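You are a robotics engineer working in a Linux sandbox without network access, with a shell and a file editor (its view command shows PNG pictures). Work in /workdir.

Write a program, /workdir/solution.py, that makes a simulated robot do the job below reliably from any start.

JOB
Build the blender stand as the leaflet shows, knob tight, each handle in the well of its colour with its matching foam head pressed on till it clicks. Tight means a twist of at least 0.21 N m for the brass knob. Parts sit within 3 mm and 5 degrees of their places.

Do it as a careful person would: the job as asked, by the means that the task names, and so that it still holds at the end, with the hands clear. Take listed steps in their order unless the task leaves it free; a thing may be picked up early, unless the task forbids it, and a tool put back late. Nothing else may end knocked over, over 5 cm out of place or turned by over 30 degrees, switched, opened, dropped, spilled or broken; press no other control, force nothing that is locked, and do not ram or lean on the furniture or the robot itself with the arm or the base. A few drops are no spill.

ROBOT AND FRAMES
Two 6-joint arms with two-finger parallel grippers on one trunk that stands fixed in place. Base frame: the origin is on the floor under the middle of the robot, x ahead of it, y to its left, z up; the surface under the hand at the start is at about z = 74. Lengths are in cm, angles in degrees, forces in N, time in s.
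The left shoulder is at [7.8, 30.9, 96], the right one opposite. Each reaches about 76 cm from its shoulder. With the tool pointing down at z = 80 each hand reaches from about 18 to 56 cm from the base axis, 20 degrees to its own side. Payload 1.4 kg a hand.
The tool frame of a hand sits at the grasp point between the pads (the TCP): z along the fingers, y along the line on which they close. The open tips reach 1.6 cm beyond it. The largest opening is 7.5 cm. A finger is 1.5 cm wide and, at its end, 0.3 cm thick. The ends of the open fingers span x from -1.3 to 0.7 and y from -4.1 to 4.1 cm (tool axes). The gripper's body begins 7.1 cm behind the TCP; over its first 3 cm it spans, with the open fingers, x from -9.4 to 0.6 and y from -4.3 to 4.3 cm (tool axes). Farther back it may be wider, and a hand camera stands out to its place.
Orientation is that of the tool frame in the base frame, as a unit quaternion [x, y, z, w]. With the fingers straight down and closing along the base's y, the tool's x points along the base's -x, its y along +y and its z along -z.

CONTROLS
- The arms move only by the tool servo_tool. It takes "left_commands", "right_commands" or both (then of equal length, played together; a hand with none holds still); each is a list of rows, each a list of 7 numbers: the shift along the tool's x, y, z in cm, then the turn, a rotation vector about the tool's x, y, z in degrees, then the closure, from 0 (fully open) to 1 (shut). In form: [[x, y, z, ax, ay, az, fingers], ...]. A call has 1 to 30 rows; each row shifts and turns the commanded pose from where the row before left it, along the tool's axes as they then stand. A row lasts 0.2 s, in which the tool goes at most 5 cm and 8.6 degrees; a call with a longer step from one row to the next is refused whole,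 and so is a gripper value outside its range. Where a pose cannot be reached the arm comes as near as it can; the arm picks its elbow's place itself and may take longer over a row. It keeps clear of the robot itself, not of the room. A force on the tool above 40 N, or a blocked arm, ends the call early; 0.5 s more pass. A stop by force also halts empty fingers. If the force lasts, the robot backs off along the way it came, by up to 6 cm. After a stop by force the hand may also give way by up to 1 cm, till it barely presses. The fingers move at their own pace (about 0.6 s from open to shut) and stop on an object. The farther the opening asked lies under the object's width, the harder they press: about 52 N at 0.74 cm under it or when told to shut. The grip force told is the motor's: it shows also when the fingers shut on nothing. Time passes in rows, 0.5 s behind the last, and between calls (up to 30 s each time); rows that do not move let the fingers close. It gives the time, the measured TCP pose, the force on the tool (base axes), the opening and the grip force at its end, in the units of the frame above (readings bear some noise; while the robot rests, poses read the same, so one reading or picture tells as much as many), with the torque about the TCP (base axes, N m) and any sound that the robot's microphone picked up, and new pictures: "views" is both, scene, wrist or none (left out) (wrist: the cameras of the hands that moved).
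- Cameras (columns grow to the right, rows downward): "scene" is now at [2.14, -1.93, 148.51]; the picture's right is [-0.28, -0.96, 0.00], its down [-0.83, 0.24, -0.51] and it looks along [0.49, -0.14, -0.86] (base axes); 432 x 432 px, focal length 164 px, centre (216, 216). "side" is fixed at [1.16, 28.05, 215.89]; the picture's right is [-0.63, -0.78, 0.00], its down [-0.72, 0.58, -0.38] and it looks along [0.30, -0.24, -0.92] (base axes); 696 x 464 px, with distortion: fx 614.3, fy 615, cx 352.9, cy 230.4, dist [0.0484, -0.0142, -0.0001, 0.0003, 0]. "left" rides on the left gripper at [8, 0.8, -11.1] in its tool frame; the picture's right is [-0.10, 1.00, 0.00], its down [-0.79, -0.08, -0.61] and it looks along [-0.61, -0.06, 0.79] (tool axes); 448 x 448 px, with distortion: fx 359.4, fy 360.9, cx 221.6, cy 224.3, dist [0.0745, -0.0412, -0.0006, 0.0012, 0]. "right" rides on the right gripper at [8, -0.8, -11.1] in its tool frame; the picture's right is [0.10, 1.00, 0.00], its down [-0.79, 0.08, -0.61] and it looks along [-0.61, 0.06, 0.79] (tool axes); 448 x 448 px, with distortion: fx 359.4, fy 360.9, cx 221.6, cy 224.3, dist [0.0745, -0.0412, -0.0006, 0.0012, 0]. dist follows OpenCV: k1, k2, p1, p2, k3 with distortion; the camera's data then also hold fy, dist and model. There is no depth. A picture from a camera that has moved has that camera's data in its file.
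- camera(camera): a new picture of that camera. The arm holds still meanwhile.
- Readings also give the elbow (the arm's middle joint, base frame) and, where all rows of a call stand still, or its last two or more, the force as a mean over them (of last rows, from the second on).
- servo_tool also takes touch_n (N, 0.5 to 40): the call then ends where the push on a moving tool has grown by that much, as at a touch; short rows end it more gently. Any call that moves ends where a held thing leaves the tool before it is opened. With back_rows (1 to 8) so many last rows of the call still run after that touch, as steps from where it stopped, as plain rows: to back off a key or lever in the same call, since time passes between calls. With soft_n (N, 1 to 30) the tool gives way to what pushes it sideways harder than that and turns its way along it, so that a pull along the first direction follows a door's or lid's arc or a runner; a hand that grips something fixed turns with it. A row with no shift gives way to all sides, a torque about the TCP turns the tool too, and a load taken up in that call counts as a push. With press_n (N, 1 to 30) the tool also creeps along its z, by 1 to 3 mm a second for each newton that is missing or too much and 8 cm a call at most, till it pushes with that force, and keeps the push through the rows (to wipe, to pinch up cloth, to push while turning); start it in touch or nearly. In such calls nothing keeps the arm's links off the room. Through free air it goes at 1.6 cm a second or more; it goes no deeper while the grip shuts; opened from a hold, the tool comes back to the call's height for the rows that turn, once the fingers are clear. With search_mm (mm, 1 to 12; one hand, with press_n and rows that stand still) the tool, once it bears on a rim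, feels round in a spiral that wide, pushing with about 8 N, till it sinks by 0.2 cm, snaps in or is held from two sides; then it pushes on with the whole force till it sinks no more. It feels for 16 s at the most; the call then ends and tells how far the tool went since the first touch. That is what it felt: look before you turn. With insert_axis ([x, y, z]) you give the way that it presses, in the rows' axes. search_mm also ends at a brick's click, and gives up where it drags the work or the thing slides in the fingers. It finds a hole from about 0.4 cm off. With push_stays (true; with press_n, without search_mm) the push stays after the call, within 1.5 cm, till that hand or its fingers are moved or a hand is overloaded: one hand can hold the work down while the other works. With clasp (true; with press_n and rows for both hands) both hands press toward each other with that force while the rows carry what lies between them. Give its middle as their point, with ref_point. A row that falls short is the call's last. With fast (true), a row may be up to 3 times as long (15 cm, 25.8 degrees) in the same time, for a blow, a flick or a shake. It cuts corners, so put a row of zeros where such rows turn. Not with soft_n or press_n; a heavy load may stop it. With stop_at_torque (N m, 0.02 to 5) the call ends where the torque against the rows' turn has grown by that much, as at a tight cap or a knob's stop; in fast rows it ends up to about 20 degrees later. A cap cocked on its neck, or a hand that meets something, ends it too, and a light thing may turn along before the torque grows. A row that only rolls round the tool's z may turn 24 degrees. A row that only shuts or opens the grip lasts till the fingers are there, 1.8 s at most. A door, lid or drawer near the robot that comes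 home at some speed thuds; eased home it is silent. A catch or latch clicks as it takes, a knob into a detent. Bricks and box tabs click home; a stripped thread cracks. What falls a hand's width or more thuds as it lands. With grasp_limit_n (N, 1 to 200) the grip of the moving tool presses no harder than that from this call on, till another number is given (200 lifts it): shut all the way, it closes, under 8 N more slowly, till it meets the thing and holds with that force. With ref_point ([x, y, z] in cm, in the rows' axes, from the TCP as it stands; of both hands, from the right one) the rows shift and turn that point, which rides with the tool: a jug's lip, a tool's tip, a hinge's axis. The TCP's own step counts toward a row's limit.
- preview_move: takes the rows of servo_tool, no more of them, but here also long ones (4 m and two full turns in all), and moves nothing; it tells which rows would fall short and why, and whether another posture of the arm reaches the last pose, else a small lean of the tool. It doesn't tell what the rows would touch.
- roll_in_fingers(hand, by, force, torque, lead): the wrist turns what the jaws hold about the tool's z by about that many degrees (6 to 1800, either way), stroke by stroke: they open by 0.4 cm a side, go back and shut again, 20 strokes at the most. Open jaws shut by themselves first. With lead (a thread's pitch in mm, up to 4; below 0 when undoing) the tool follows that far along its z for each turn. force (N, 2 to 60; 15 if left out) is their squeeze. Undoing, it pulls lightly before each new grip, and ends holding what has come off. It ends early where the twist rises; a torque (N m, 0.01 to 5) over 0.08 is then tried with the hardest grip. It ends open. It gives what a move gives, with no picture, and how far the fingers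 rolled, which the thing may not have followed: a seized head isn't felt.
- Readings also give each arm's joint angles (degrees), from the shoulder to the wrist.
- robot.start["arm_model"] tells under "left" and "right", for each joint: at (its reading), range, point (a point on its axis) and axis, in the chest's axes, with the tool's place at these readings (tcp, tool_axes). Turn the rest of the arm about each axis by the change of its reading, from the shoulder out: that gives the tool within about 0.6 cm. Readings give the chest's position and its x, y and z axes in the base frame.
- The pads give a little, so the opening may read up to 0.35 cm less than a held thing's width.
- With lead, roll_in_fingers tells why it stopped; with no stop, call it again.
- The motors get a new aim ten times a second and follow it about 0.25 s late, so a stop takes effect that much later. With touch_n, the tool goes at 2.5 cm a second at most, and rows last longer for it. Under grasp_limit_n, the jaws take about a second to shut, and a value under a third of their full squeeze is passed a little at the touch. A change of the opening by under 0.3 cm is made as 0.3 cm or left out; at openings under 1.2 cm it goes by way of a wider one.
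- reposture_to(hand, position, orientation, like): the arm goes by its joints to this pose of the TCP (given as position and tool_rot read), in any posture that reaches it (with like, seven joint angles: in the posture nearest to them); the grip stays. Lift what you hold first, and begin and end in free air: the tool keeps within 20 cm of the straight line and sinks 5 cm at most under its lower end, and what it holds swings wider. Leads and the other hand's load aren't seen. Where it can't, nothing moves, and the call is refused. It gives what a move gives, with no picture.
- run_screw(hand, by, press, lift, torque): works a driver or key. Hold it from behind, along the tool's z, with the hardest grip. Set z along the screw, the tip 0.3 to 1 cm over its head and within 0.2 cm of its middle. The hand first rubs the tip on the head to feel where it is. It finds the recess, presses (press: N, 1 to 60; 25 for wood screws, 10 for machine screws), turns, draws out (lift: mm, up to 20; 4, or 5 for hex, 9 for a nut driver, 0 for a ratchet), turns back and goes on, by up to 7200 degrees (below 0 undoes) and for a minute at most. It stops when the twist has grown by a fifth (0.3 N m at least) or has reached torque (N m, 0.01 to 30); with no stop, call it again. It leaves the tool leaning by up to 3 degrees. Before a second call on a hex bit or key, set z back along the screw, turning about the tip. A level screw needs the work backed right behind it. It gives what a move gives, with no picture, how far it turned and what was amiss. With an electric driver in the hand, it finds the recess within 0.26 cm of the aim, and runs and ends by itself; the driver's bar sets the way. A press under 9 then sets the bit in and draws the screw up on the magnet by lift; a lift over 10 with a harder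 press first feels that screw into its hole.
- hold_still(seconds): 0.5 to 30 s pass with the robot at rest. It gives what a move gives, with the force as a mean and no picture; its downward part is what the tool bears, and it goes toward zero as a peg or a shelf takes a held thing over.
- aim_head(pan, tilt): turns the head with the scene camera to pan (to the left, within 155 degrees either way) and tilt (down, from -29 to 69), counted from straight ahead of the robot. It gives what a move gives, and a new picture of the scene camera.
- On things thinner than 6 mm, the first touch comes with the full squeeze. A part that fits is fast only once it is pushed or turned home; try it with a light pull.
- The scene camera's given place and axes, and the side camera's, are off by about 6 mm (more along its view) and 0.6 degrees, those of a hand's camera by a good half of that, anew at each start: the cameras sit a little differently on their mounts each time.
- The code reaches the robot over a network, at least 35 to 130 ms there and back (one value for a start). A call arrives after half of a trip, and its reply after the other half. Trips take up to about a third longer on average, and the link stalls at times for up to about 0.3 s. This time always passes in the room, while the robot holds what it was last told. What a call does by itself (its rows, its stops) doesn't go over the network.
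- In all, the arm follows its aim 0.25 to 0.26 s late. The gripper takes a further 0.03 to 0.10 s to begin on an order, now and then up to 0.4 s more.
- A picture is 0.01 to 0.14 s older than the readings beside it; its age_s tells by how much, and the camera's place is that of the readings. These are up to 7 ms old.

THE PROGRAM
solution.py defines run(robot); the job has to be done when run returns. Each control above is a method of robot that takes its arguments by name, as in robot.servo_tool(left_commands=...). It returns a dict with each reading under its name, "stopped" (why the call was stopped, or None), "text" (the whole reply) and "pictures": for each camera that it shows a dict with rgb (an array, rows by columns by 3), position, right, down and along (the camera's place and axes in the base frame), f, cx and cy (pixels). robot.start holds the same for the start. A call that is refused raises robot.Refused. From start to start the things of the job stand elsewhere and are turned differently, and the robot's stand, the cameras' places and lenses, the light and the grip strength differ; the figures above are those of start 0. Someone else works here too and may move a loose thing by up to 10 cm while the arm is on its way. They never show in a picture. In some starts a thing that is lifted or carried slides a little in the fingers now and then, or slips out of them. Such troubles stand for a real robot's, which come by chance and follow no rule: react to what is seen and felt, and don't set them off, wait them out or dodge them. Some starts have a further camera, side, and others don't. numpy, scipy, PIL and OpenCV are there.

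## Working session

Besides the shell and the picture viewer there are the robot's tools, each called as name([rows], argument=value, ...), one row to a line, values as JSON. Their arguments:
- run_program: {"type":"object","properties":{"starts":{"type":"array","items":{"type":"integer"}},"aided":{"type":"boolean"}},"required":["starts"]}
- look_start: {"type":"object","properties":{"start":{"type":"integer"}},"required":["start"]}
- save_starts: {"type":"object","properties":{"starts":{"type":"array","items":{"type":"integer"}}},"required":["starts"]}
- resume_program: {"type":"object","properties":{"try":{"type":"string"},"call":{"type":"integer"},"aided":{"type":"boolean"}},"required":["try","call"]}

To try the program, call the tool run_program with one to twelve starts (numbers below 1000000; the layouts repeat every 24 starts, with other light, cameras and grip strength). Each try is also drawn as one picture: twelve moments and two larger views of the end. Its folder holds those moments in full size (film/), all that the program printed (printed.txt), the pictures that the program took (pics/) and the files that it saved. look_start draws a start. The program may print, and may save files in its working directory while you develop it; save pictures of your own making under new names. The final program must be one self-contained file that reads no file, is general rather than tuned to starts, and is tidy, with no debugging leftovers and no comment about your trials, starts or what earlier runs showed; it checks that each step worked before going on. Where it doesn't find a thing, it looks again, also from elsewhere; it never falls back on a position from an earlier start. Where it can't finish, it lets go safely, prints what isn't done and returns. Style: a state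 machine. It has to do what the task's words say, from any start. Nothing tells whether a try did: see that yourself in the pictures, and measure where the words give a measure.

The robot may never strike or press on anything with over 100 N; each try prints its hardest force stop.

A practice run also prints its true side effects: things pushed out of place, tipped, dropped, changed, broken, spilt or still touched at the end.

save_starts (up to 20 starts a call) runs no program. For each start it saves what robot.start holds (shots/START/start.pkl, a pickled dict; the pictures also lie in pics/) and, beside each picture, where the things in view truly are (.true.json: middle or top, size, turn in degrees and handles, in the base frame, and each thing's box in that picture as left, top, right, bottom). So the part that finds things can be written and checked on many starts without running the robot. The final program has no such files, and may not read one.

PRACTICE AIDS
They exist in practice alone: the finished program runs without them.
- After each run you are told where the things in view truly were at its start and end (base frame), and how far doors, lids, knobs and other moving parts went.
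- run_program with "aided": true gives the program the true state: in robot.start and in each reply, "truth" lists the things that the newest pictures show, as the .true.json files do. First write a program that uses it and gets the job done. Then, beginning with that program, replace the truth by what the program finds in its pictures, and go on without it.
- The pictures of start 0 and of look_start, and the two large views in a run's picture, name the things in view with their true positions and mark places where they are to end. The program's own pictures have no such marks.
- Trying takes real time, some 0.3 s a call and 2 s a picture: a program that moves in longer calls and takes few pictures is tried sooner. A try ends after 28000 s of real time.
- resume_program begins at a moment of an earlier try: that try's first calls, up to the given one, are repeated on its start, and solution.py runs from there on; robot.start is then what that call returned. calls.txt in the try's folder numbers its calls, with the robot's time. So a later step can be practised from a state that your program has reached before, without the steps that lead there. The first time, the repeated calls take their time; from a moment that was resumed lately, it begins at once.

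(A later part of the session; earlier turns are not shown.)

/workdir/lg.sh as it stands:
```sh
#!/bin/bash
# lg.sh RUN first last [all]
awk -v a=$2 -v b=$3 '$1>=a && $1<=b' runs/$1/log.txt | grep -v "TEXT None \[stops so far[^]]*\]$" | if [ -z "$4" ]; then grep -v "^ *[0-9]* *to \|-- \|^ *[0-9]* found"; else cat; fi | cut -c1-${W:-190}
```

```bash
cd /workdir && W=210 ./lg.sh 029_start110 50 56 all; W=210 ./lg.sh 029_start110 209 536 all | grep -v "   to \|seek\|bore" | cut -c1-200
```

```text
  54 plate [52.00 -2.94 76.60] -1.26 16 [[-0.75 0.58 -0.29 -3.27 0.11 -1.17] [-2.53 0.57 0.18 -0.87 -2.96 -0.30]]
  54 rack [-15.60 22.40 0.40] 0.27
  54 rack [-6.00 22.40 0.40] 0.25
  54 found disc 0.90 [57.16 -23.41 75.85] 0.00
  54 found blue handle 0.74 [48.44 11.57 79.09] 0.00
  54 found yellow handle 0.87 [36.34 6.27 78.95] 0.00
  54 found knob 0.85 [54.80 12.95 75.92] 0.00
  54 found teal head 0.86 [36.27 -25.88 76.03] 0.00
  54 found blue head 0.86 [31.50 -25.18 76.03] 0.00
  54 found purple head 0.85 [34.50 0.17 75.90] 0.00
  54 found pink head 0.86 [34.30 -33.12 75.88] 0.00
  54 found red head 0.83 [34.29 -6.48 75.89] 0.00
  54 found orange head 0.79 [50.99 -37.73 75.65] 0.00
  54 found yellow head 0.87 [55.42 -36.63 75.81] 0.00
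  54 found green head 0.89 [36.81 -19.90 75.96] 0.00
  54 found sleeve 0.87 [67.29 1.42 75.07] 87.27
  54 found teal handle 0.36 [53.80 49.28 78.38] 0.00
  54 found purple handle 0.53 [49.01 26.66 78.88] 0.00
  54 found pink handle 0.71 [53.04 18.99 78.87] 0.00
  54 found red handle 0.63 [54.01 25.22 78.88] 0.00
  54 found orange handle 0.62 [32.15 18.88 78.93] 0.00
  54 found green handle 0.69 [43.00 29.27 79.11] 0.00
  54 found spacer 0.64 [43.03 19.90 76.42] 0.00
  54 shut in []
  54 -- choose 
  54 -- locate spacer
 209 check disc [0.02 -0.00 0.10] slope 0.05 yaw -0.09 share 0.93 176 sz 0.02 [0.10 4.00]
 209 -- choose disc
 209 -- locate sleeve
 214 inspect sleeve [69.15 2.19 75.04] slope 89.31 yaw -79.87 share 0.87 69 like 0.90 [89.56 89.30 16.32 89.31 89.51 14.83] [1.64 1.64 0.81 1.67 1.66 0.75]
 214 -- plan sleeve
 214 -- approach sleeve
 214 pick left cost 26.31 angles [-24.17 77.71 38.60 19.45 2.78 2.61] tilt 44.31
 217 hover [-0.06 -0.42 -0.01] share 0.81 54
 217 -- descend sleeve
 221 -- grasp sleeve
 223 grasp: miss [-0.03 0.14 0.09 -0.63 -0.02 -0.08] gap 2.01 of 2.20 force [-0.79 0.99 3.18] moved [-0.14 0.06 0.11 -0.17 -0.36 0.02] sag [-0.04 -0.07 0.38 -0.65 -0.37 -0.04]
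 224 -- heft sleeve
 225   sought [0.15 0.11 0.53 0.46 -8.64 -0.30] 0.29 13 was 0.69 25 0.64
 225   sought [-0.18 0.21 1.72 -1.53 -6.07 3.97] 0.46 23 was 0.69 25 0.55
 225 held [0.03 0.17 -0.05 0.13 -1.17 -0.00] share 0.69 25 gap 2.01
 225 -- carry sleeve
 226 INJECTED drop of sleeve [68.91 0.45 82.79]
 228 -- heft sleeve
 229   sought [-0.02 0.02 -0.21 -0.48 -2.15 -1.03] 0.30 7 was 0.38 9 0.59
 229   sought [0.02 0.00 0.16 -0.30 -5.51 -0.09] 0.28 9 was 0.38 9 0.57
 229 PRINT Trouble: the sleeve isn't in the hand as it should be.
 229 -- recover sleeve
 230 -- choose sleeve
 230 -- locate sleeve
 240 inspect sleeve [66.07 1.97 74.66] slope 81.94 yaw 45.75 share 0.83 67 like 0.85 [82.13 81.94 7.23 56.93 81.67 10.90] [1.57 1.57 0.91 1.15 1.57 1.11]
 240 -- plan sleeve
 240 -- approach sleeve
 240 pick left cost 13.15 angles [-18.84 80.44 38.61 14.63 11.98 -78.79] tilt 47.50
 243 hover [0.20 0.28 -0.02] share 0.89 57
 243 -- descend sleeve
 249 -- draw_nearer sleeve
 250   rake -0.30 miss [-0.02 0.02 -0.32] F [-9.21 3.17 3.15]
 251   rake 0.00 miss [-0.05 0.03 -0.14] F [-7.78 2.35 3.37]
 252   rake 0.30 miss [-0.02 0.02 -0.12] F [-6.99 2.15 3.25]
 253   rake 0.60 miss [0.05 -0.05 0.14] F [-8.09 2.76 4.12]
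 254   rake 0.90 miss [0.18 -0.13 0.38] F [-3.01 0.90 3.72]
 255   raked [-3.48 1.30 0.53] F [5.50 -1.70 -2.00]
 257 -- choose sleeve
 257 -- locate sleeve
 261 inspect sleeve [65.11 2.61 74.92] slope 75.91 yaw 35.23 share 0.72 55 like 0.68 [82.77 79.51 8.71 51.74 75.91 14.19] [0.32 0.70 0.84 1.09 1.30 1.01]
 271 inspect sleeve [65.98 1.95 74.94] slope 89.27 yaw 57.74 share 0.91 71 like 0.93 [89.04 89.27 13.72] [1.73 1.74 0.90]
 271 -- plan sleeve
 271 -- approach sleeve
 271 pick left cost 15.82 angles [-18.88 80.49 39.00 14.19 11.99 -78.78] tilt 47.50
 274 hover [0.06 0.24 0.12] share 0.77 51
 274 -- descend sleeve
 278 -- draw_nearer sleeve
 279   rake -0.30 miss [-0.11 0.02 -0.06] F [-10.97 3.42 3.20]
 280   rake 0.00 miss [-0.14 0.02 -0.09] F [-13.24 4.45 3.42]
 281   rake 0.30 miss [-0.11 0.02 -0.02] F [-11.73 3.86 3.36]
 282   rake 0.60 miss [-0.04 -0.02 0.11] F [-13.00 4.17 4.19]
 283   rake 0.90 miss [0.18 -0.13 0.37] F [-12.62 3.58 5.10]
 284   raked [-4.28 1.83 -0.10] F [9.50 -3.10 -5.70]
 286 -- choose sleeve
 286 -- locate sleeve
 290 inspect sleeve [65.39 2.88 75.63] slope 50.41 yaw 13.20 share 0.43 22 like 0.57 [71.06 60.07 0.01 50.41 53.52 6.57] [0.48 0.75 0.89 0.90 0.64 0.82]
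 300 inspect sleeve [66.02 2.05 74.76] slope 88.91 yaw 57.08 share 0.89 68 like 0.91 [88.91 88.42 7.29] [1.70 1.66 0.82]
 300 -- plan sleeve
 300 -- approach sleeve
 300 pick left cost 15.63 angles [-18.79 80.63 39.07 13.97 11.99 -78.78] tilt 47.50
 303 hover [-0.10 0.19 0.26] share 0.77 51
 303 -- descend sleeve
 307 -- draw_nearer sleeve
 308   rake -0.30 miss [-0.13 0.05 -0.08] F [-10.13 2.85 2.89]
 309   rake 0.00 miss [-0.10 0.06 -0.07] F [-13.31 3.57 3.72]
 310   rake 0.30 miss [-0.02 0.08 -0.05] F [-13.43 3.68 3.29]
 311   rake 0.60 miss [0.12 0.04 0.13] F [-4.29 1.01 3.71]
 312   rake 0.90 miss [0.20 -0.02 0.37] F [-0.03 -0.31 3.89]
 313   raked [-3.65 1.64 0.48] F [8.70 -4.40 -2.40]
 315 -- choose sleeve
 315 -- locate sleeve
 319 inspect sleeve [66.19 2.06 75.73] slope 68.04 yaw 88.81 share 0.48 29 like 0.63 [73.96 68.04 18.12 48.49 85.92 18.13] [0.33 1.01 0.94 0.88 0.84 0.92]
 329 inspect sleeve [69.32 0.00 74.70] slope 86.87 yaw 65.89 share 0.77 58 like 0.87 [86.87 84.99 13.38 85.05 85.62 16.13] [1.54 1.53 0.78 1.51 1.54 0.83]
 329 -- plan sleeve
 329 -- approach sleeve
 329 pick left cost 15.52 angles [-18.90 81.26 35.72 19.20 11.45 -78.31] tilt 45.00
 332 hover [0.10 -0.18 0.21] share 0.80 49
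 332 -- descend sleeve
 337 -- draw_nearer sleeve
 338   rake -0.30 miss [0.10 -0.03 -0.04] F [-9.61 3.40 2.77]
 339   rake 0.00 miss [-0.05 0.02 0.03] F [0.39 -0.14 2.69]
 340   rake 0.30 miss [-0.05 0.01 -0.10] F [-11.20 3.78 3.54]
 341   rake 0.60 miss [0.11 -0.06 0.13] F [-12.72 4.27 4.80]
 342   rake 0.90 miss [0.24 -0.13 0.41] F [-12.32 4.18 4.64]
 343   raked [-3.45 1.65 0.48] F [9.20 -3.50 -1.60]
 345 -- choose sleeve
 345 -- locate sleeve
 349 inspect sleeve [64.79 6.05 76.82] slope 78.81 yaw -9.92 share 0.48 43 like 0.60 [77.35 72.07 17.67 78.81 82.32 0.01] [0.31 0.91 0.88 0.98 0.94 0.77]
 359 inspect sleeve [65.81 2.19 74.75] slope 89.41 yaw 59.34 share 0.83 64 like 0.86 [89.46 88.78 14.75 85.89 89.41 13.00] [1.59 1.58 0.83 1.56 1.59 0.79]
 359 -- plan sleeve
 359 -- approach sleeve
 359 pick left cost 13.09 angles [-18.84 82.42 33.61 20.13 11.40 -78.36] tilt 45.00
 362 hover [-0.17 -0.01 0.30] share 0.89 55
 362 -- descend sleeve
 368 -- draw_nearer sleeve
 369   rake -0.30 miss [-0.02 0.14 -0.11] F [-12.94 4.26 3.10]
 370   rake 0.00 miss [-0.05 0.07 0.13] F [-0.03 0.67 2.57]
 371   rake 0.30 miss [-0.07 0.06 -0.04] F [-11.66 3.83 3.16]
 372   rake 0.60 miss [0.02 -0.04 0.18] F [-11.44 4.15 4.11]
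 373   rake 0.90 miss [0.10 -0.09 0.45] F [-6.84 2.05 4.52]
 374   raked [-3.72 1.76 0.56] F [10.00 -3.10 -1.90]
 376 -- choose sleeve
 376 -- locate sleeve
 380 inspect sleeve [65.79 2.89 75.91] slope 65.08 yaw 23.94 share 0.56 34 like 0.63 [81.70 77.49 6.97 65.08 84.44 0.01] [0.36 0.73 0.45 1.09 0.98 0.63]
 380 -- plan sleeve
 380 -- approach sleeve
 380 pick left cost 11.02 angles [-14.52 65.46 73.52 -11.55 25.68 -52.58] tilt 56.78
 383   sought [-0.10 0.09 0.22 3.09 -4.34 0.08] 0.29 14 was 0.47 21 0.62
 383   sought [-0.18 0.02 -0.13 2.79 -4.16 -0.03] 0.40 19 was 0.47 21 0.59
 383 hover [0.53 -0.06 0.16] share 0.47 21
 383 -- descend sleeve
 387 -- grasp sleeve
 389 grasp: miss [-0.03 0.04 -0.10 0.23 -0.10 0.04] gap 0.00 of 2.20 force [-2.74 0.79 2.51] moved [-0.01 0.03 -0.01 -0.10 -0.08 -0.07] sag [-0.23 0.06 0.21 -0.59 -0.22 -0.05]
 389 PRINT Trouble: the fingers missed the sleeve.
 389 -- recover sleeve
 390 -- choose sleeve
 390 -- locate sleeve
 394 inspect sleeve [65.12 2.78 74.84] slope 85.93 yaw 89.97 share 0.76 60 like 0.87 [75.17 85.93 0.00 82.19 88.16 16.62] [1.22 1.53 0.78 1.41 0.98 0.72]
 394 -- plan sleeve
 394 -- approach sleeve
 394 pick left cost 5.78 angles [-17.87 75.57 48.93 9.20 12.08 -78.69] tilt 47.50
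 397 hover [0.14 0.16 -0.13] share 0.84 54
 397 -- descend sleeve
 402 -- draw_nearer sleeve
 403   rake -0.30 miss [-0.09 0.10 -0.07] F [-10.89 3.26 3.23]
 404   rake 0.00 miss [-0.16 -0.09 -0.01] F [-13.02 4.46 3.73]
 405   rake 0.30 miss [-0.09 -0.14 0.09] F [-5.94 1.96 2.94]
 406   rake 0.60 miss [0.01 -0.19 0.32] F [-9.29 2.89 3.76]
 407   rake 0.90 miss [0.26 -0.35 0.55] F [-12.12 3.69 5.29]
 408   raked [-4.41 1.77 -0.16] F [8.80 -3.20 -4.10]
 410 -- choose sleeve
 410 -- locate sleeve
 414 inspect sleeve [66.33 2.87 75.95] slope 71.51 yaw 143.64 share 0.54 36 like 0.68 [75.07 71.51 0.00 59.42 81.49 0.02] [0.24 1.12 0.50 0.87 0.77 0.84]
 424 inspect sleeve [68.98 2.13 74.99] slope 76.97 yaw 126.45 share 0.68 48 like 0.64 [76.97 77.09 0.01 82.75 77.22 15.55] [1.21 1.19 0.77 1.11 1.18 0.61]
 424 -- plan sleeve
 424 -- approach sleeve
 424 pick left cost 5.68 angles [-17.52 73.05 54.41 3.75 12.68 -79.12] tilt 50.00
 427 hover [0.28 -0.03 -0.47] share 0.83 49
 427 -- descend sleeve
 431 -- draw_nearer sleeve
 432   rake -0.30 miss [-0.01 -0.02 -0.03] F [-10.78 3.86 3.62]
 433   rake 0.00 miss [-0.00 -0.03 0.20] F [-4.23 1.11 3.12]
 434   rake 0.30 miss [-0.03 -0.01 -0.02] F [-11.25 2.89 4.15]
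 435   rake 0.60 miss [0.05 -0.04 0.02] F [-9.21 3.06 3.95]
 436   rake 0.90 miss [0.15 -0.01 0.17] F [-8.55 2.37 3.98]
 437   rake 1.20 miss [0.24 -0.04 0.44] F [-5.56 1.54 3.79]
 438   raked [-4.11 1.90 -0.21] F [8.30 -3.30 -4.50]
 440 -- choose sleeve
 440 -- locate sleeve
 444 inspect sleeve [64.57 6.02 76.70] slope 82.13 yaw -6.58 share 0.40 36 like 0.56 [87.74 76.01 10.40 82.13 85.32 13.30] [0.15 0.73 0.49 0.87 0.74 0.68]
 454 inspect sleeve [64.76 2.97 75.06] slope 86.09 yaw 50.61 share 0.73 61 like 0.78 [85.34 86.09 0.01 87.51 86.56 10.33] [1.30 1.42 0.72 1.20 1.39 0.70]
 454 -- plan sleeve
 454 -- locate knob
 458 inspect knob [54.55 13.10 74.87] slope 0.00 yaw -0.00 share 0.93 158 like 0.67 [0.00 0.00 0.00 38.80 60.94 138.56 173.55 0.00] [1.59 1.60 1.60 1.07 1.16 1.18 1.24 1.59]
 458 -- plan knob
 458 -- approach knob
 458 pick left cost 7.05 angles [-19.13 60.98 59.88 44.40 2.80 10.51] tilt 15.00
 461 hover [-0.07 0.13 -0.06] share 0.88 85
 461 -- descend knob
 465 -- grasp knob
 467 grasp: miss [-0.09 0.05 0.00 0.14 0.14 0.17] gap 2.89 of 2.96 force [-9.33 3.25 3.08] moved [-0.04 -0.01 0.07 0.12 0.26 -0.01] sag [0.03 0.50 -0.50 0.16 0.14 0.09]
 468 -- heft knob
 469 held [0.02 -0.06 -0.10 0.25 0.26 0.00] share 0.95 80 gap 2.89
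 469 -- carry knob
 470 INJECTED drop of knob [54.38 13.09 82.23]
 472 -- heft knob
 473   sought [-2.28 1.35 -1.09 0.58 4.15 2.89] 0.14 16 was 0.00 0 0.22
 473   sought [-2.45 1.92 -0.54 15.95 -4.70 -5.69] 0.21 24 was 0.00 0 0.20
 473 PRINT Trouble: the knob isn't in the hand as it should be.
 473 -- recover knob
 474 -- choose knob
 474 -- locate sleeve
 478 inspect sleeve [69.37 2.31 74.91] slope 89.68 yaw 84.63 share 0.76 58 like 0.88 [88.58 89.68 14.18 80.15 80.41 0.01] [1.54 1.54 0.74 1.49 1.46 0.83]
 478 -- plan sleeve
 478 -- approach sleeve
 478 pick left cost 14.06 angles [-22.73 71.93 54.29 4.26 5.30 1.46] tilt 49.72
 481 hover [-0.31 -0.02 0.04] share 0.80 52
 481 -- descend sleeve
 485 -- grasp sleeve
 487 grasp: miss [0.21 0.05 0.28 -0.19 -0.03 -0.22] gap 2.01 of 2.20 force [-5.94 1.63 6.27] moved [-0.17 0.01 0.12 -0.03 -0.59 -0.55] sag [0.01 0.18 0.22 -0.66 0.11 -0.21]
 488 -- heft sleeve
 489 held [0.22 0.05 -0.18 -0.78 -2.91 -0.00] share 0.82 32 gap 2.01
 489 -- carry sleeve
 489 put False [38.62 -3.61 74.90] slope 5.00 angles [-61.59 68.78 53.26 69.01 -29.94 70.88] tilt 31.73
 491 PRINT Trouble: the left arm fell short.
 491 -- recover sleeve
 493 PRINT Trouble: the left arm fell short.
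 493 -- recover sleeve
 495 PRINT Trouble: the left arm fell short.
 495 -- recover sleeve
 497 PRINT Trouble: the left arm fell short.
 497 -- finish sleeve
 536 PRINT Not done: sleeve, knob, teal handle, blue handle, purple handle, pink handle, red handle, orange handle, yellow handle, green handle, teal head, blue head, purple head, pink head, red head,
 536 cpu 130.42 sim 924.60
```

View /workdir/runs/029_start110/film.png

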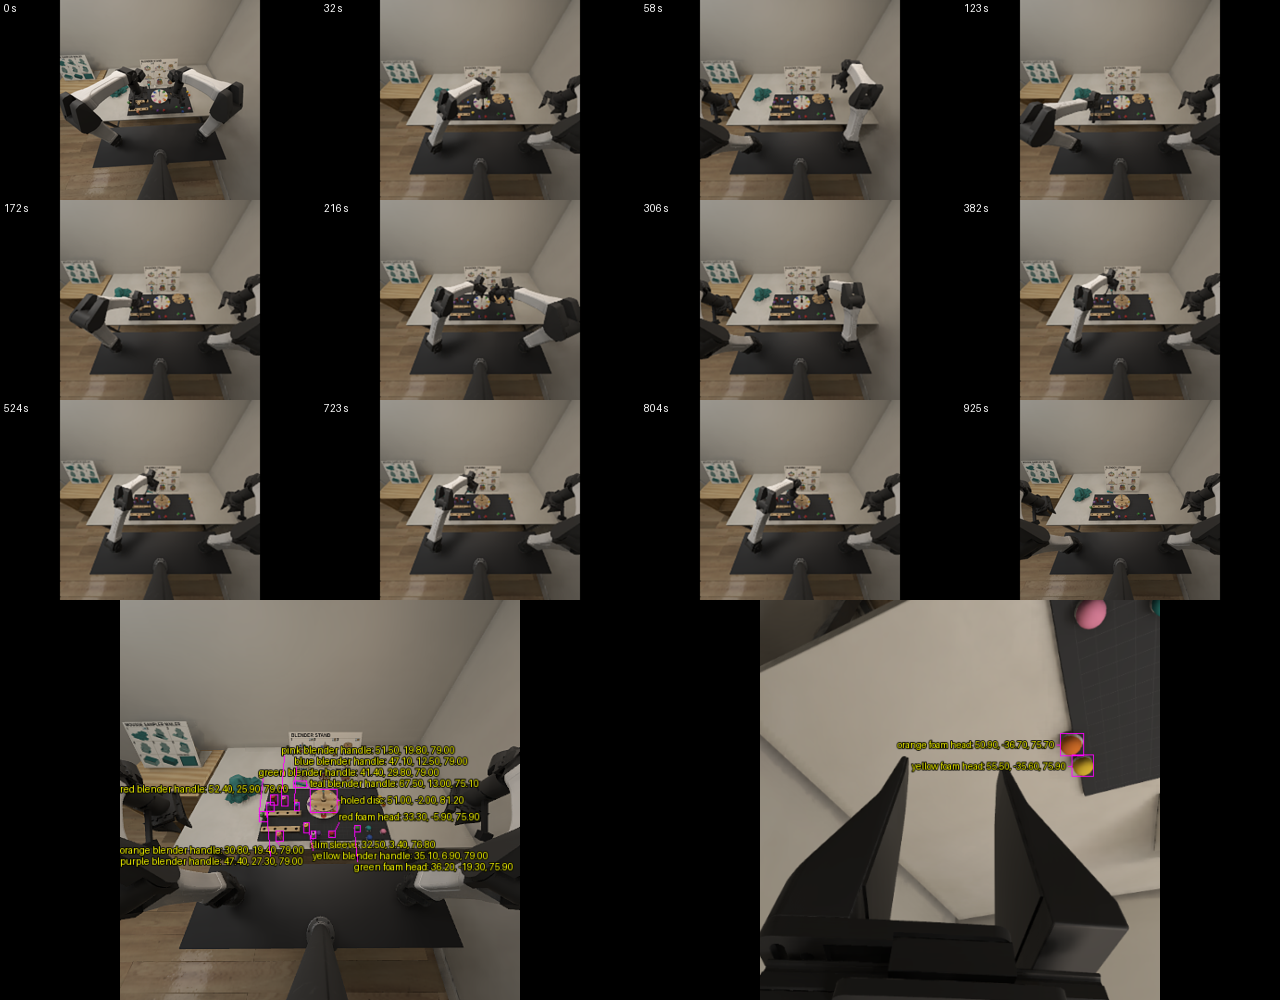

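```bash
cd /workdir; ls; wc -l src/*.py; cat lg.sh; ls runs | tail -20
```

```text
an
build.py
dev
dhov.pkl
k16.pkl
k17.pkl
lg.sh
mont.py
pics
runs
shots
solution.py
src
src016
src017
src019
src022
src023
src024
src025
start0
sv
up.py
v
   195 src/a_geom.py
   144 src/b_view.py
   189 src/c_fit.py
    31 src/d_hand.py
   178 src/e_parts.py
   181 src/f_bench.py
   207 src/g_find.py
   143 src/g_measure.py
   287 src/h_arm.py
   289 src/i_plan.py
   154 src/j_scout.py
   262 src/j_seat.py
   327 src/k_job.py
  2587 total
#!/bin/bash
# lg.sh RUN first last [all]
awk -v a=$2 -v b=$3 '$1>=a && $1<=b' runs/$1/log.txt | grep -v "TEXT None \[stops so far[^]]*\]$" | if [ -z "$4" ]; then grep -v "^ *[0-9]* *to \|-- \|^ *[0-9]* found"; else cat; fi | cut -c1-${W:-190}
022_start92
022_start93
022_start95
023_start100
023_start104
023_start107
023_start109
023_start114
023_start118
023_start82
023_start86
023_start88
023_start96
023_start97
023_start98
024_start106
024_start110
029_start110
029_start258
029_start272
```

```bash
cd /workdir; cat src/a_geom.py src/b_view.py src/c_fit.py
```

```text
"""Builds the blender stand: spacer, disc, sleeve and knob on the post, then the handles, then their foam heads.

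Lengths are in cm and angles in degrees. Poses are 4 x 4 matrices in the robot's base frame.
"""
import copy
import itertools
import math
from collections import Counter, namedtuple

import cv2
import numpy as np
from scipy.optimize import least_squares, minimize
from scipy.spatial import ConvexHull
from scipy.spatial.distance import cdist
from scipy.spatial.transform import Rotation

# ---------------------------------------------------------------------------------------------- geometry

X, Y, Z = np.eye(3)


def unit(v):
    v = np.asarray(v, float)
    return v / np.maximum(np.linalg.norm(v, axis=-1, keepdims=True), 1e-12)


def turn(vector):
    """Rotation matrices for rotation vectors in degrees."""
    v = np.radians(np.asarray(vector, float))
    angle = np.linalg.norm(v, axis=-1)[..., None, None]
    x, y, z = np.moveaxis(unit(v), -1, 0)
    k = np.stack([0 * x, -z, y, z, 0 * x, -x, -y, x, 0 * x], -1).reshape(v.shape[:-1] + (3, 3))
    return np.eye(3) + np.sin(angle) * k + (1 - np.cos(angle)) * (k @ k)


def about(axis, angle):
    return turn(np.asarray(angle, float)[..., None] * axis)


def turn_of(matrix):
    return np.degrees(Rotation.from_matrix(matrix).as_rotvec())


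def angle_between(a, b):
    return math.degrees(math.atan2(np.linalg.norm(np.cross(a, b)), np.dot(a, b)))


def swing(a, b):
    """The smallest rotation that takes direction a to direction b."""
    axis = np.cross(a, b)
    if np.linalg.norm(axis) < 1e-9:
        axis = np.cross(a, X if abs(unit(a)[0]) < 0.9 else Y)
    return about(unit(axis), angle_between(a, b))


def pose(position=(0, 0, 0), rotation=np.eye(3)):
    position, rotation = np.asarray(position, float), np.asarray(rotation, float)
    out = np.zeros(np.broadcast_shapes(position.shape[:-1], rotation.shape[:-2]) + (4, 4))
    out[..., :3, :3], out[..., :3, 3], out[..., 3, 3] = rotation, position, 1
    return out


def inverse(t):
    rotation = np.swapaxes(t[..., :3, :3], -1, -2)
    return pose(-(rotation @ t[..., :3, 3:])[..., 0], rotation)


def apply(t, points):
    return np.asarray(points, float) @ np.swapaxes(t[..., :3, :3], -1, -2) + (
        t[..., None, :3, 3] if t.ndim > 2 else t[:3, 3])


def shifted(t, shift):
    out = np.array(t)
    out[..., :3, 3] += shift
    return out


def nudged(t, step):
    """The pose after a shift and a turn along its own axes."""
    return t @ pose(step[:3], turn(step[3:6]))


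def step_to(a, b):
    d = inverse(a) @ b
    return np.r_[d[:3, 3], turn_of(d[:3, :3])]


def heading(v):
    return math.degrees(math.atan2(v[1], v[0]))


def slope_of(place):
    return angle_between(place[:3, 2], Z)


def wrap(angle, period=360.0):
    return (angle + period / 2) % period - period / 2


def from_edge(aside, above):
    """The distance from a block, given the distances from its side and from its top; negative within it."""
    return np.hypot(np.maximum(aside, 0), np.maximum(above, 0)) + np.minimum(np.maximum(aside, above), 0)


def nearest_rotation(matrix):
    u, _, v = np.linalg.svd(matrix)
    return u @ v


DOWN = np.diag([-1.0, 1.0, -1.0])


def attitude(yaw, tilt):
    """Tool orientation: facing toward yaw, the fingers tilted forward from straight down."""
    return about(Z, yaw) @ about(Y, -np.asarray(tilt, float)) @ DOWN


# ---------------------------------------------------------------------------------------------- kinematics

HANDS = ("left", "right")
SIDE = {"left": 1.0, "right": -1.0}
SHOULDER_OFFSET, UPPER_ARM, FOREARM, WRIST_DROP = 2.0, 26.4, np.array([24.5, 6.0]), 7.4
WRIST_IN_TOOL = np.array([-4.4, 0.0, -16.63])


class Kinematics:
    """One arm. Its six angles are counted alike for both arms: yaw, three pitches, side bend and roll."""

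    def __init__(self, hand, model):
        self.root = np.array([6.0, 30.0 * SIDE[hand], 96.0])
        self.sign = np.array([-SIDE[hand], 1, 1, 1, -SIDE[hand], -SIDE[hand]])
        self.limits = np.sort([self.from_reading(end) for end in np.transpose(model["range"])], axis=0)

    def from_reading(self, angles):
        return (np.array(angles, float)[[0, 1, 3, 4, 5, 6]] - [0, 0, 0, 0, 90, 0]) * self.sign

    def chain(self, q):
        """The tool's pose, and a point and the axis of each joint."""
        q = np.asarray(q, float)
        r1 = about(Z, q[..., 0])
        r2 = r1 @ about(Y, q[..., 1])
        r3 = r2 @ about(Y, q[..., 2] - 90)
        r4 = r3 @ about(Y, q[..., 3] - 90)
        r5 = r4 @ about(X, -q[..., 4])
        r6 = r5 @ about(Z, -q[..., 5]) @ DOWN
        shoulder = self.root + r1 @ (SHOULDER_OFFSET * X)
        elbow = shoulder + r2 @ (UPPER_ARM * Z)
        bend = elbow + r3 @ (FOREARM[0] * X + FOREARM[1] * Z)
        wrist = bend - r4 @ (WRIST_DROP * Z)
        points = np.stack([self.root + 0 * shoulder, shoulder, elbow, bend, wrist, wrist], -2)
        axes = np.stack([r1 @ Z, r1 @ Y, r1 @ Y, r1 @ Y, -r4 @ X, -r5 @ Z], -2)
        return pose(wrist - r6 @ WRIST_IN_TOOL, r6), points, axes

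    def forward(self, q):
        return self.chain(q)[0]

    def slopes(self, q, tip=(0, 0, 0)):
        """The tool's pose, and how a point of it shifts and how it turns for a degree of each joint."""
        tool, points, axes = self.chain(q)
        return tool, np.c_[np.radians(np.cross(axes, apply(tool, tip) - points)), axes].T

    def sharpened(self, q, position, rotation):
        """Joint angles from their rounded readings and the rounded pose of the tool."""
        tool, slopes = self.slopes(q)
        weights = np.repeat([10.0, 0.8], 3)
        misses = np.r_[position - tool[:3, 3], turn_of(rotation @ tool[:3, :3].T)] * weights
        return q + np.linalg.lstsq(np.r_[slopes * weights[:, None], np.eye(6)], np.r_[misses, np.zeros(6)], None)[0]

    def solve(self, tool):
        """Joint angles for tool poses, and their margin: degrees from the joints' ends, or the like from full reach."""
        wrist = tool[..., :3, 3] + tool[..., :3, :3] @ WRIST_IN_TOOL - self.root
        yaw = np.degrees(np.arctan2(wrist[..., 1], wrist[..., 0]))
        m = about(Z, -yaw) @ tool[..., :3, :3] @ DOWN
        pitch = np.arctan2(m[..., 0, 2], m[..., 2, 2])
        side = np.degrees(np.arcsin(np.clip(m[..., 1, 2], -1, 1)))
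        roll = -np.degrees(np.arctan2(m[..., 1, 0], m[..., 1, 1]))
        out = np.hypot(wrist[..., 0], wrist[..., 1]) + WRIST_DROP * np.sin(pitch) - SHOULDER_OFFSET
        up = wrist[..., 2] + WRIST_DROP * np.cos(pitch)
        forearm = np.linalg.norm(FOREARM)
        cosine = (out ** 2 + up ** 2 - UPPER_ARM ** 2 - forearm ** 2) / (2 * UPPER_ARM * forearm)
        fold = np.arccos(np.clip(cosine, -1, 1))
        lift = np.degrees(np.arctan2(out, up) - np.arctan2(forearm * np.sin(fold), UPPER_ARM + forearm * np.cos(fold)))
        elbow = np.degrees(fold + math.atan2(FOREARM[1], FOREARM[0]))
        q = np.stack([yaw, lift, elbow, np.degrees(pitch) + 180 - lift - elbow, side, roll], -1)
        reserve = UPPER_ARM + forearm - np.hypot(out, up)
        return q, np.minimum(np.minimum(q - self.limits[0], self.limits[1] - q).min(-1), 4 * (reserve - 0.45))

    def nearest(self, tools, tip):
        """The same, with the tool leaning outward about a tip by as little as brings it within reach."""
        tips = apply(tools, [tip])[:, 0]
        rotations = about(unit(np.cross(tips - self.root, Z)), np.arange(0, 15, 0.5)[:, None]) @ tools[:, :3, :3]
        angles, margins = self.solve(pose(tips - rotations @ tip, rotations))
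        best = np.minimum(margins, -0.5).argmax(0), np.arange(len(tools))
        return angles[best], margins[best]


# ---------------------------------------------------------------------------------------------- pictures

COLOURS = ("teal", "blue", "purple", "pink", "red", "orange", "yellow", "green")  # the wells, counter-clockwise
MATERIALS = {  # hue, its spread, least and most saturation
    "teal": (181, 22, 0.35, 2), "blue": (224, 18, 0.35, 2), "purple": (271, 22, 0.3, 2), "pink": (333, 17, 0.2, 2),
    "red": (361, 11, 0.35, 2), "orange": (23, 10, 0.55, 2), "yellow": (49, 10, 0.5, 2), "green": (118, 26, 0.3, 2),
    "wood": (34, 11, 0.16, 0.56), "brass": (40, 8, 0.47, 2), "shining brass": (40, 12, 0.25, 2)}


def ramp(value, low, high):
    return np.clip((value - low) / (high - low), 0, 1)


class View:
    """A picture with its camera. The pose has the picture's right, its down and the line of sight as axes."""

    def __init__(self, picture, gain=(1, 1, 1)):
        self.rgb, self.gain = np.asarray(picture["rgb"], np.uint8), np.asarray(gain, np.float32)
        self.size = np.array(self.rgb.shape[1::-1])
        axes = np.array([picture["right"], picture["down"], picture["along"]], float).T
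        self.pose = pose(picture["position"], nearest_rotation(axes))
        self.focal = np.array([picture["f"], picture.get("fy", picture["f"])], float)
        self.centre = np.array([picture["cx"], picture["cy"]], float)
        self.dist = np.array(picture.get("dist", np.zeros(5)), float)
        self.masks, self.hands, self.free = {}, [], np.full(self.rgb.shape[:2], 255, np.uint8)

    @property
    def eye(self):
        return self.pose[:3, 3]

    def project(self, points):
        p = (np.asarray(points, float) - self.eye) @ self.pose[:3, :3]
        x, y = np.moveaxis(np.clip(p[..., :2] / np.maximum(p[..., 2:], 0.1), -1.6, 1.6), -1, 0)
        k1, k2, p1, p2, k3 = self.dist
        r = np.minimum(x * x + y * y, 1.5)
        radial = 1 + r * (k1 + r * (k2 + r * k3))
        bent = np.stack([x * radial + 2 * p1 * x * y + p2 * (r + 2 * x * x),
                         y * radial + p1 * (r + 2 * y * y) + 2 * p2 * x * y], -1)
        return bent * self.focal + self.centre

    def rays(self, pixels):
        flat = ((np.asarray(pixels, float) - self.centre) / self.focal).reshape(-1, 1, 2)
        straight = cv2.undistortPoints(flat, np.eye(3), self.dist).reshape(-1, 2)
        return unit(np.c_[straight, np.ones(len(straight))] @ self.pose[:3, :3].T)

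    def on_level(self, pixels, height):
        rays = self.rays(pixels)
        return self.eye + rays * ((height - self.eye[2]) / np.minimum(rays[:, 2], -1e-3))[:, None]

    def shows(self, pixels, border=3):
        return ((pixels >= border) & (pixels <= self.size - 1 - border)).all(-1)

    def colours(self, pixels):
        return sample(self.rgb, pixels, cv2.INTER_CUBIC) * 255 * self.gain

    def hsv(self):
        return np.moveaxis(cv2.cvtColor(cv2.GaussianBlur(self.rgb * self.gain, (0, 0), 0.7), cv2.COLOR_RGB2HSV), -1, 0)

    def mask(self, kind):
        """How much each pixel looks like a material."""
        if kind not in self.masks:
            self.masks[kind] = as_bytes(self.likeness(kind))
        return self.masks[kind]

    def likeness(self, kind):
        if kind == "bright":
            return self.rgb @ self.gain / (3 * 255)
        hue, saturation, value = self.hsv()
        if kind == "value":
            return value / 255
        if kind in ("white", "trim"):
            return np.maximum(ramp(saturation, 0.3, 0.18), ramp(value, 60, 40))
        if kind == "drawing":
            return cv2.GaussianBlur(ramp(saturation * value, 12, 40), (0, 0), 1.5)
        middle, width, least, most = MATERIALS[kind.removeprefix("faint ")]
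        if kind.startswith("faint "):  # a patch of a few pixels, blurred into the white round it
            return (ramp(abs(wrap(hue - middle)), width + 8, width) * ramp(saturation, 0.4 * least, 0.7 * least + 0.03)
                    * ramp(value, 50, 80))
        vivid = np.maximum(ramp(saturation * value, 7, 17), ramp(saturation, 0.6, 0.8) * ramp(value, 4, 9))
        return (ramp(abs(wrap(hue - middle)), width + 3, width - 3) * ramp(saturation, least - 0.06, least + 0.06)
                * ramp(saturation, most + 0.06, most - 0.06) * vivid)

    def cover(self, shapes, border=4):
        """Notes which pixels are hidden by shapes in front of the camera."""
        free = np.full_like(self.free, 255)
        for shape, place in shapes:
            for piece, _, pixels in shape.outlines(self, place):
                if (apply(place, piece.middle) - self.eye) @ self.pose[:3, 2] > 2:
                    cv2.fillConvexPoly(free, np.rint(pixels).astype(np.int32), 0)
        self.free = np.minimum(self.free, cv2.erode(free, np.ones((2 * border + 1,) * 2, np.uint8)))

    def without(self, shapes):
        """The same picture with some more shapes left out."""
        view = copy.copy(self)
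        view.cover(shapes, 2)
        return view


def white_balance(pictures):
    """Gains that take the cast out of the brighter parts of some pictures, which are walls, table and paper."""
    pixels = np.vstack([np.asarray(picture["rgb"], float)[::4, ::4].reshape(-1, 3) for picture in pictures])
    pixels = pixels[pixels.max(1) < 252]
    return 170 / np.median(pixels[pixels.min(1) >= np.percentile(pixels.min(1), 70)], 0)


def as_bytes(shares):
    return np.rint(255 * np.clip(shares, 0, 1)).astype(np.uint8)


def sample(image, pixels, smooth=cv2.INTER_LINEAR):
    """The values of an image of bytes at some pixels, from 0 to 1."""
    pixels = np.asarray(pixels, np.float32)
    grid = pixels.reshape(-1, pixels.shape[-2], 2)
    out = cv2.remap(image, grid[..., 0], grid[..., 1], smooth, borderMode=cv2.BORDER_CONSTANT)
    return out.reshape(pixels.shape[:-1] + image.shape[2:]) / np.float32(255)


def level_grid(low, high, height, step):
    x, y = np.meshgrid(np.arange(low[0], high[0], step), np.arange(low[1], high[1], step), indexing="ij")
    return np.stack([x, y, 0 * x + height], -1)


TABLE_TOP, MAT_TOP, PLATE_TOP, DISC_TOP = 74.0, 74.8, 76.6, 80.6


def spot_plate(view, low, high, shade=""):
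    """Rough pose of the base plate within a rectangle, from the ring of its colours, and how well they match."""
    step, reach = 0.4, 20
    grid = level_grid(np.subtract(low, reach * step), np.add(high, reach * step), PLATE_TOP, step)
    pixels = view.project(grid)
    fields = [cv2.GaussianBlur(sample(view.mask(shade + colour), pixels), (0, 0), 1.5) for colour in COLOURS]
    rows, columns = np.array(grid.shape[:2]) - 2 * reach
    best = (0.0, None)
    for yaw in np.arange(0, 360, 4.0):
        score = 0
        for k, field in enumerate(fields):
            i, j = np.rint(about(Z, yaw + 45 * k)[:2, 0] * 7.8 / step).astype(int) + reach
            score = score + field[i:i + rows, j:j + columns]
        i, j = np.unravel_index(score.argmax(), score.shape)
        if score[i, j] > best[0]:
            best = (float(score[i, j]), pose(grid[i + reach, j + reach], about(Z, yaw)))
    return best[1], best[0]


# ---------------------------------------------------------------------------------------------- shapes and fitting

Curve = namedtuple("Curve", "points outward facing kind contrast")
Fit = namedtuple("Fit", "pose share count spread")


class Piece:
    """A convex solid of one material."""

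    def __init__(self, corners, kind=None):
        self.corners, self.kind = np.asarray(corners, float), kind
        self.planes = np.unique(ConvexHull(self.corners).equations.round(4), axis=0)
        self.middle = self.corners.mean(0)
        self.radius = np.linalg.norm(self.corners - self.middle, axis=1).max()

    def distance(self, points):
        """About how far points lie outside it; never more than they do."""
        return (points @ self.planes[:, :3].T + self.planes[:, 3]).max(-1)

    def crossed(self, eye, points, grow=0.0):
        """Whether the lines from the eye to the points pass through it."""
        out = np.zeros(len(points), bool)
        near = np.linalg.norm(np.cross(unit(points - eye), self.middle - eye), axis=1) < self.radius + 2 * abs(grow)
        if near.any():
            start = self.planes[:, :3] @ eye + self.planes[:, 3] - grow
            slope = (points[near] - eye) @ self.planes[:, :3].T
            share = -start / np.where(abs(slope) < 1e-9, 1e-9, slope)
            out[near] = np.where(slope < 0, share, 0).max(1) < np.minimum(np.where(slope >= 0, share, 1).min(1), 1)
        return out


def ring(radius, height, count=32, centre=(0, 0)):
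    angles = np.arange(count) * 2 * np.pi / count
    return np.c_[centre[0] + radius * np.cos(angles), centre[1] + radius * np.sin(angles), np.full(count, height)]


def lathed(profile, kind=None, count=32):
    return Piece(np.vstack([ring(radius, height, count) for radius, height in profile]), kind)


def block(low, high, kind=None):
    return Piece([[x, y, z] for x in (low[0], high[0]) for y in (low[1], high[1]) for z in (low[2], high[2])], kind)


def circle(radius, height, kind, count, centre=(0, 0), hole=False, contrast=0.9, facing=1):
    outward = ring(-1.0 if hole else 1.0, 0.0, count)
    return Curve(ring(radius, height, count, centre), outward, facing * Z, kind, contrast)


class Shape:
    """A thing in its own frame, z up from its foot: convex pieces, and edges that lie on its faces."""

    def __init__(self, pieces=(), curves=(), sheen=0.0):
        self.pieces, self.curves, self.sheen = list(pieces), list(curves), sheen

    def __add__(self, other):
        return Shape(self.pieces + other.pieces, self.curves + other.curves)

    def placed(self, place):
        rotation = place[:3, :3]
        return Shape([Piece(apply(place, piece.corners), piece.kind) for piece in self.pieces],
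                     [curve._replace(points=apply(place, curve.points), outward=curve.outward @ rotation.T,
                                     facing=curve.facing @ rotation.T) for curve in self.curves])

    def hides(self, place, eye, points, grow):
        back = inverse(place)
        eye, points = apply(back, eye), apply(back, points)
        return np.any([piece.crossed(eye, points, grow) for piece in self.pieces] + [np.zeros(len(points), bool)], 0)

    def outlines(self, view, place):
        """For each piece its outline in a picture: the corners on it and their pixels."""
        for piece in self.pieces:
            pixels = view.project(apply(place, piece.corners))
            order = cv2.convexHull(pixels.astype(np.float32), returnPoints=False)[:, 0]
            yield piece, piece.corners[order], pixels[order]

    def marks(self, view, place, hiders=(), gap=4.0):
        """Points on the edges that a picture should show: place, outward direction, material and contrast."""
        eye = apply(inverse(place), view.eye)
        groups = []
        for piece, corners, pixels in self.outlines(view, place):
            sides = np.roll(pixels, -1, 0) - pixels
            ends = np.cumsum(np.linalg.norm(sides, axis=1))
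            if piece.kind is None or ends[-1] < 4 * gap:
                continue
            spots = np.linspace(0, ends[-1], min(int(ends[-1] / gap), 120), endpoint=False) + 0.01
            i = np.searchsorted(ends, spots)
            share = 1 - (ends[i] - spots) / np.linalg.norm(sides[i], axis=1)
            along = (np.roll(corners, -1, 0) - corners)[i]
            points = corners[i] + along * share[:, None]
            outward = unit(np.cross(along, points - eye))
            outward *= np.sign(((points - piece.middle) * outward).sum(1))[:, None]
            beyond = eye + (points + 0.06 * outward - eye) * 2
            keep = np.ones(len(points), bool)
            for other in self.pieces:
                if other is not piece:
                    keep &= ~other.crossed(eye, beyond if other.kind == piece.kind else points, -0.01)
            groups.append((points[keep], outward[keep], piece.kind, 0.0 if piece.kind in ("white", "trim") else 0.9))
        for curve in self.curves:
            sight = unit(eye - curve.points)
            keep = ((sight * curve.facing).sum(1) > 0.15) & ~self.hides(pose(), eye, curve.points + 0.03 * curve.facing, 0)
            outward = unit(np.cross(np.cross(curve.facing, curve.outward), sight))
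            outward *= np.sign((outward * curve.outward).sum(1))[:, None]
            groups.append((curve.points[keep], outward[keep], curve.kind, curve.contrast))
        for points, outward, kind, contrast in groups:
            world = apply(place, points)
            keep = view.shows(view.project(world))
            for shape, where in hiders:
                keep[keep] = ~shape.hides(where, view.eye, world[keep], 0.12)
            if keep.any():
                yield points[keep], outward[keep], kind, contrast


def find_edges(view, pixels, normals, kind, contrast, span, sheen=0.0):
    """Along each normal the offset of a material's likeliest edge, whether there is one, and whether the material shows.

    A glossy flank mirrors what is round it, so its own colour may begin as many pixels within as sheen says, or lack.
    """
    steps = np.arange(-span - 2.5, span + 2.6, 0.5)
    line = pixels[:, None] + normals[:, None] * steps[:, None]
    colour = view.colours(line)
    likeness = sample(view.mask(kind), line)
    change = np.linalg.norm(colour[:, 4:] + colour[:, 3:-1] - colour[:, 1:-3] - colour[:, :-4], axis=2) / 2
    before, strength, after = change[:, 1:-3], change[:, 2:-2], change[:, 3:-1]
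    inside, outside, offsets = likeness[:, :-8], likeness[:, 8:], steps[4:-4]
    for share in (0.25, 0.5, 0.75, 1.0) if sheen else ():
        deeper = sample(view.mask(kind), line[:, :-8] - normals[:, None] * share * sheen)
        inside = np.maximum(inside, deeper * (1 - 0.3 * share))
    match = ramp(inside - outside, 0, 0.1) if kind == "bright" else inside * (1 - contrast * outside)
    match = np.maximum(match, 0.3 * (sheen > 0))
    score = (np.sqrt(np.minimum(strength, 60)) * match * (strength >= before) * (strength >= after)
             * np.exp(-0.5 * (offsets / span) ** 2))
    at = np.arange(len(pixels)), score.argmax(1)
    bend = np.minimum(before[at] - 2 * strength[at] + after[at], -1e-6)
    offset = offsets[at[1]] + np.clip(0.25 * (before[at] - after[at]) / bend, -0.3, 0.3)
    return offset, (score[at] > 0) & (match[at] > 0.25) & (strength[at] > 7), (inside.max(1) > 0.25) | (sheen == 0)


def fit(sights, shape, start, pivot, sigma, spans=(7, 4, 2.5, 2), slack=0.05, guess=(0,) * 6):
    """Moves a shape from its start pose till its edges lie on those in the pictures.

    Each sight is a view with the things that may hide the shape in it; each picture may be off by slack pixels.
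    The shape shifts and turns along the pivot's axes, beginning with a guess; sigma says how far it is expected to.
    The result tells what share of its edges was found, and the covariance of the step. White trim counts only in
    narrow searches.
    """
    sigma, local = np.r_[sigma, np.repeat(np.ones(len(sights)) * slack, 2)], inverse(pivot) @ start
    x = np.r_[guess, np.zeros(2 * len(sights))]
    for span in spans:
        place, found, expected, coloured = nudged(pivot, x) @ local, [], 0, []
        for k, (view, hiders) in enumerate(sights):
            groups = [(np.zeros((0, 3)), np.zeros((0, 2)), np.zeros((0, 2)))]
            for points, outward, kind, contrast in shape.marks(view, place, hiders):
                if kind == "trim" and span > 3:
                    continue
                pixels = view.project(apply(place, points))
                normals = unit(view.project(apply(place, points + 0.01 * outward)) - pixels)
                pixels = pixels + x[6 + 2 * k:8 + 2 * k]
                sheen = shape.sheen * view.focal[0] / np.linalg.norm(place[:3, 3] - view.eye)
                offset, ok, shows = find_edges(view, pixels, normals, kind, contrast, span, sheen)
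                expected += len(points)
                coloured += list(shows[ok])
                groups.append((points[ok], normals[ok], (pixels + normals * offset[:, None])[ok]))
            found.append((view, *map(np.vstack, zip(*groups))))
        if sum(len(points) for _, points, _, _ in found) < 6:
            return Fit(start, 0.0, 0, np.diag(sigma[:6] ** 2))

        def misses(x):
            moved = nudged(pivot, x) @ local
            return np.concatenate([((view.project(apply(moved, points)) + shift - edges) * normals).sum(1)
                                   for (view, points, normals, edges), shift in zip(found, x[6:].reshape(-1, 2))])

        for scale in (0.6, 0.4, 0.25, 0.2):
            error = misses(x)
            slope = np.array([(misses(x + 1e-3 * e) - error) / 1e-3 for e in np.eye(len(x))]).T
            weight = 1.5 / (1 + (error / (scale * span + 0.1)) ** 2)
            info = slope.T @ (slope * weight[:, None]) + np.diag(sigma ** -2)
            x = x - np.linalg.solve(info, slope.T @ (weight * error) + x / sigma ** 2)
        error = misses(x)
    count = int(min((abs(error) < 1.1).sum(), 2 * (abs(error[coloured]) < 1.1).sum()))
    return Fit(nudged(pivot, x) @ local, count / expected, count, np.linalg.inv(info)[:6, :6])


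def refit(sights, shape, start, pivot, sigma, slack=0.05):
    """The better of a narrow and a wide search."""
    fits = [fit(sights, shape, start, pivot, sigma, spans, slack) for spans in ((6, 3, 2), (15, 9, 5, 3, 2))]
    return max(fits, key=lambda found: found.count)
```

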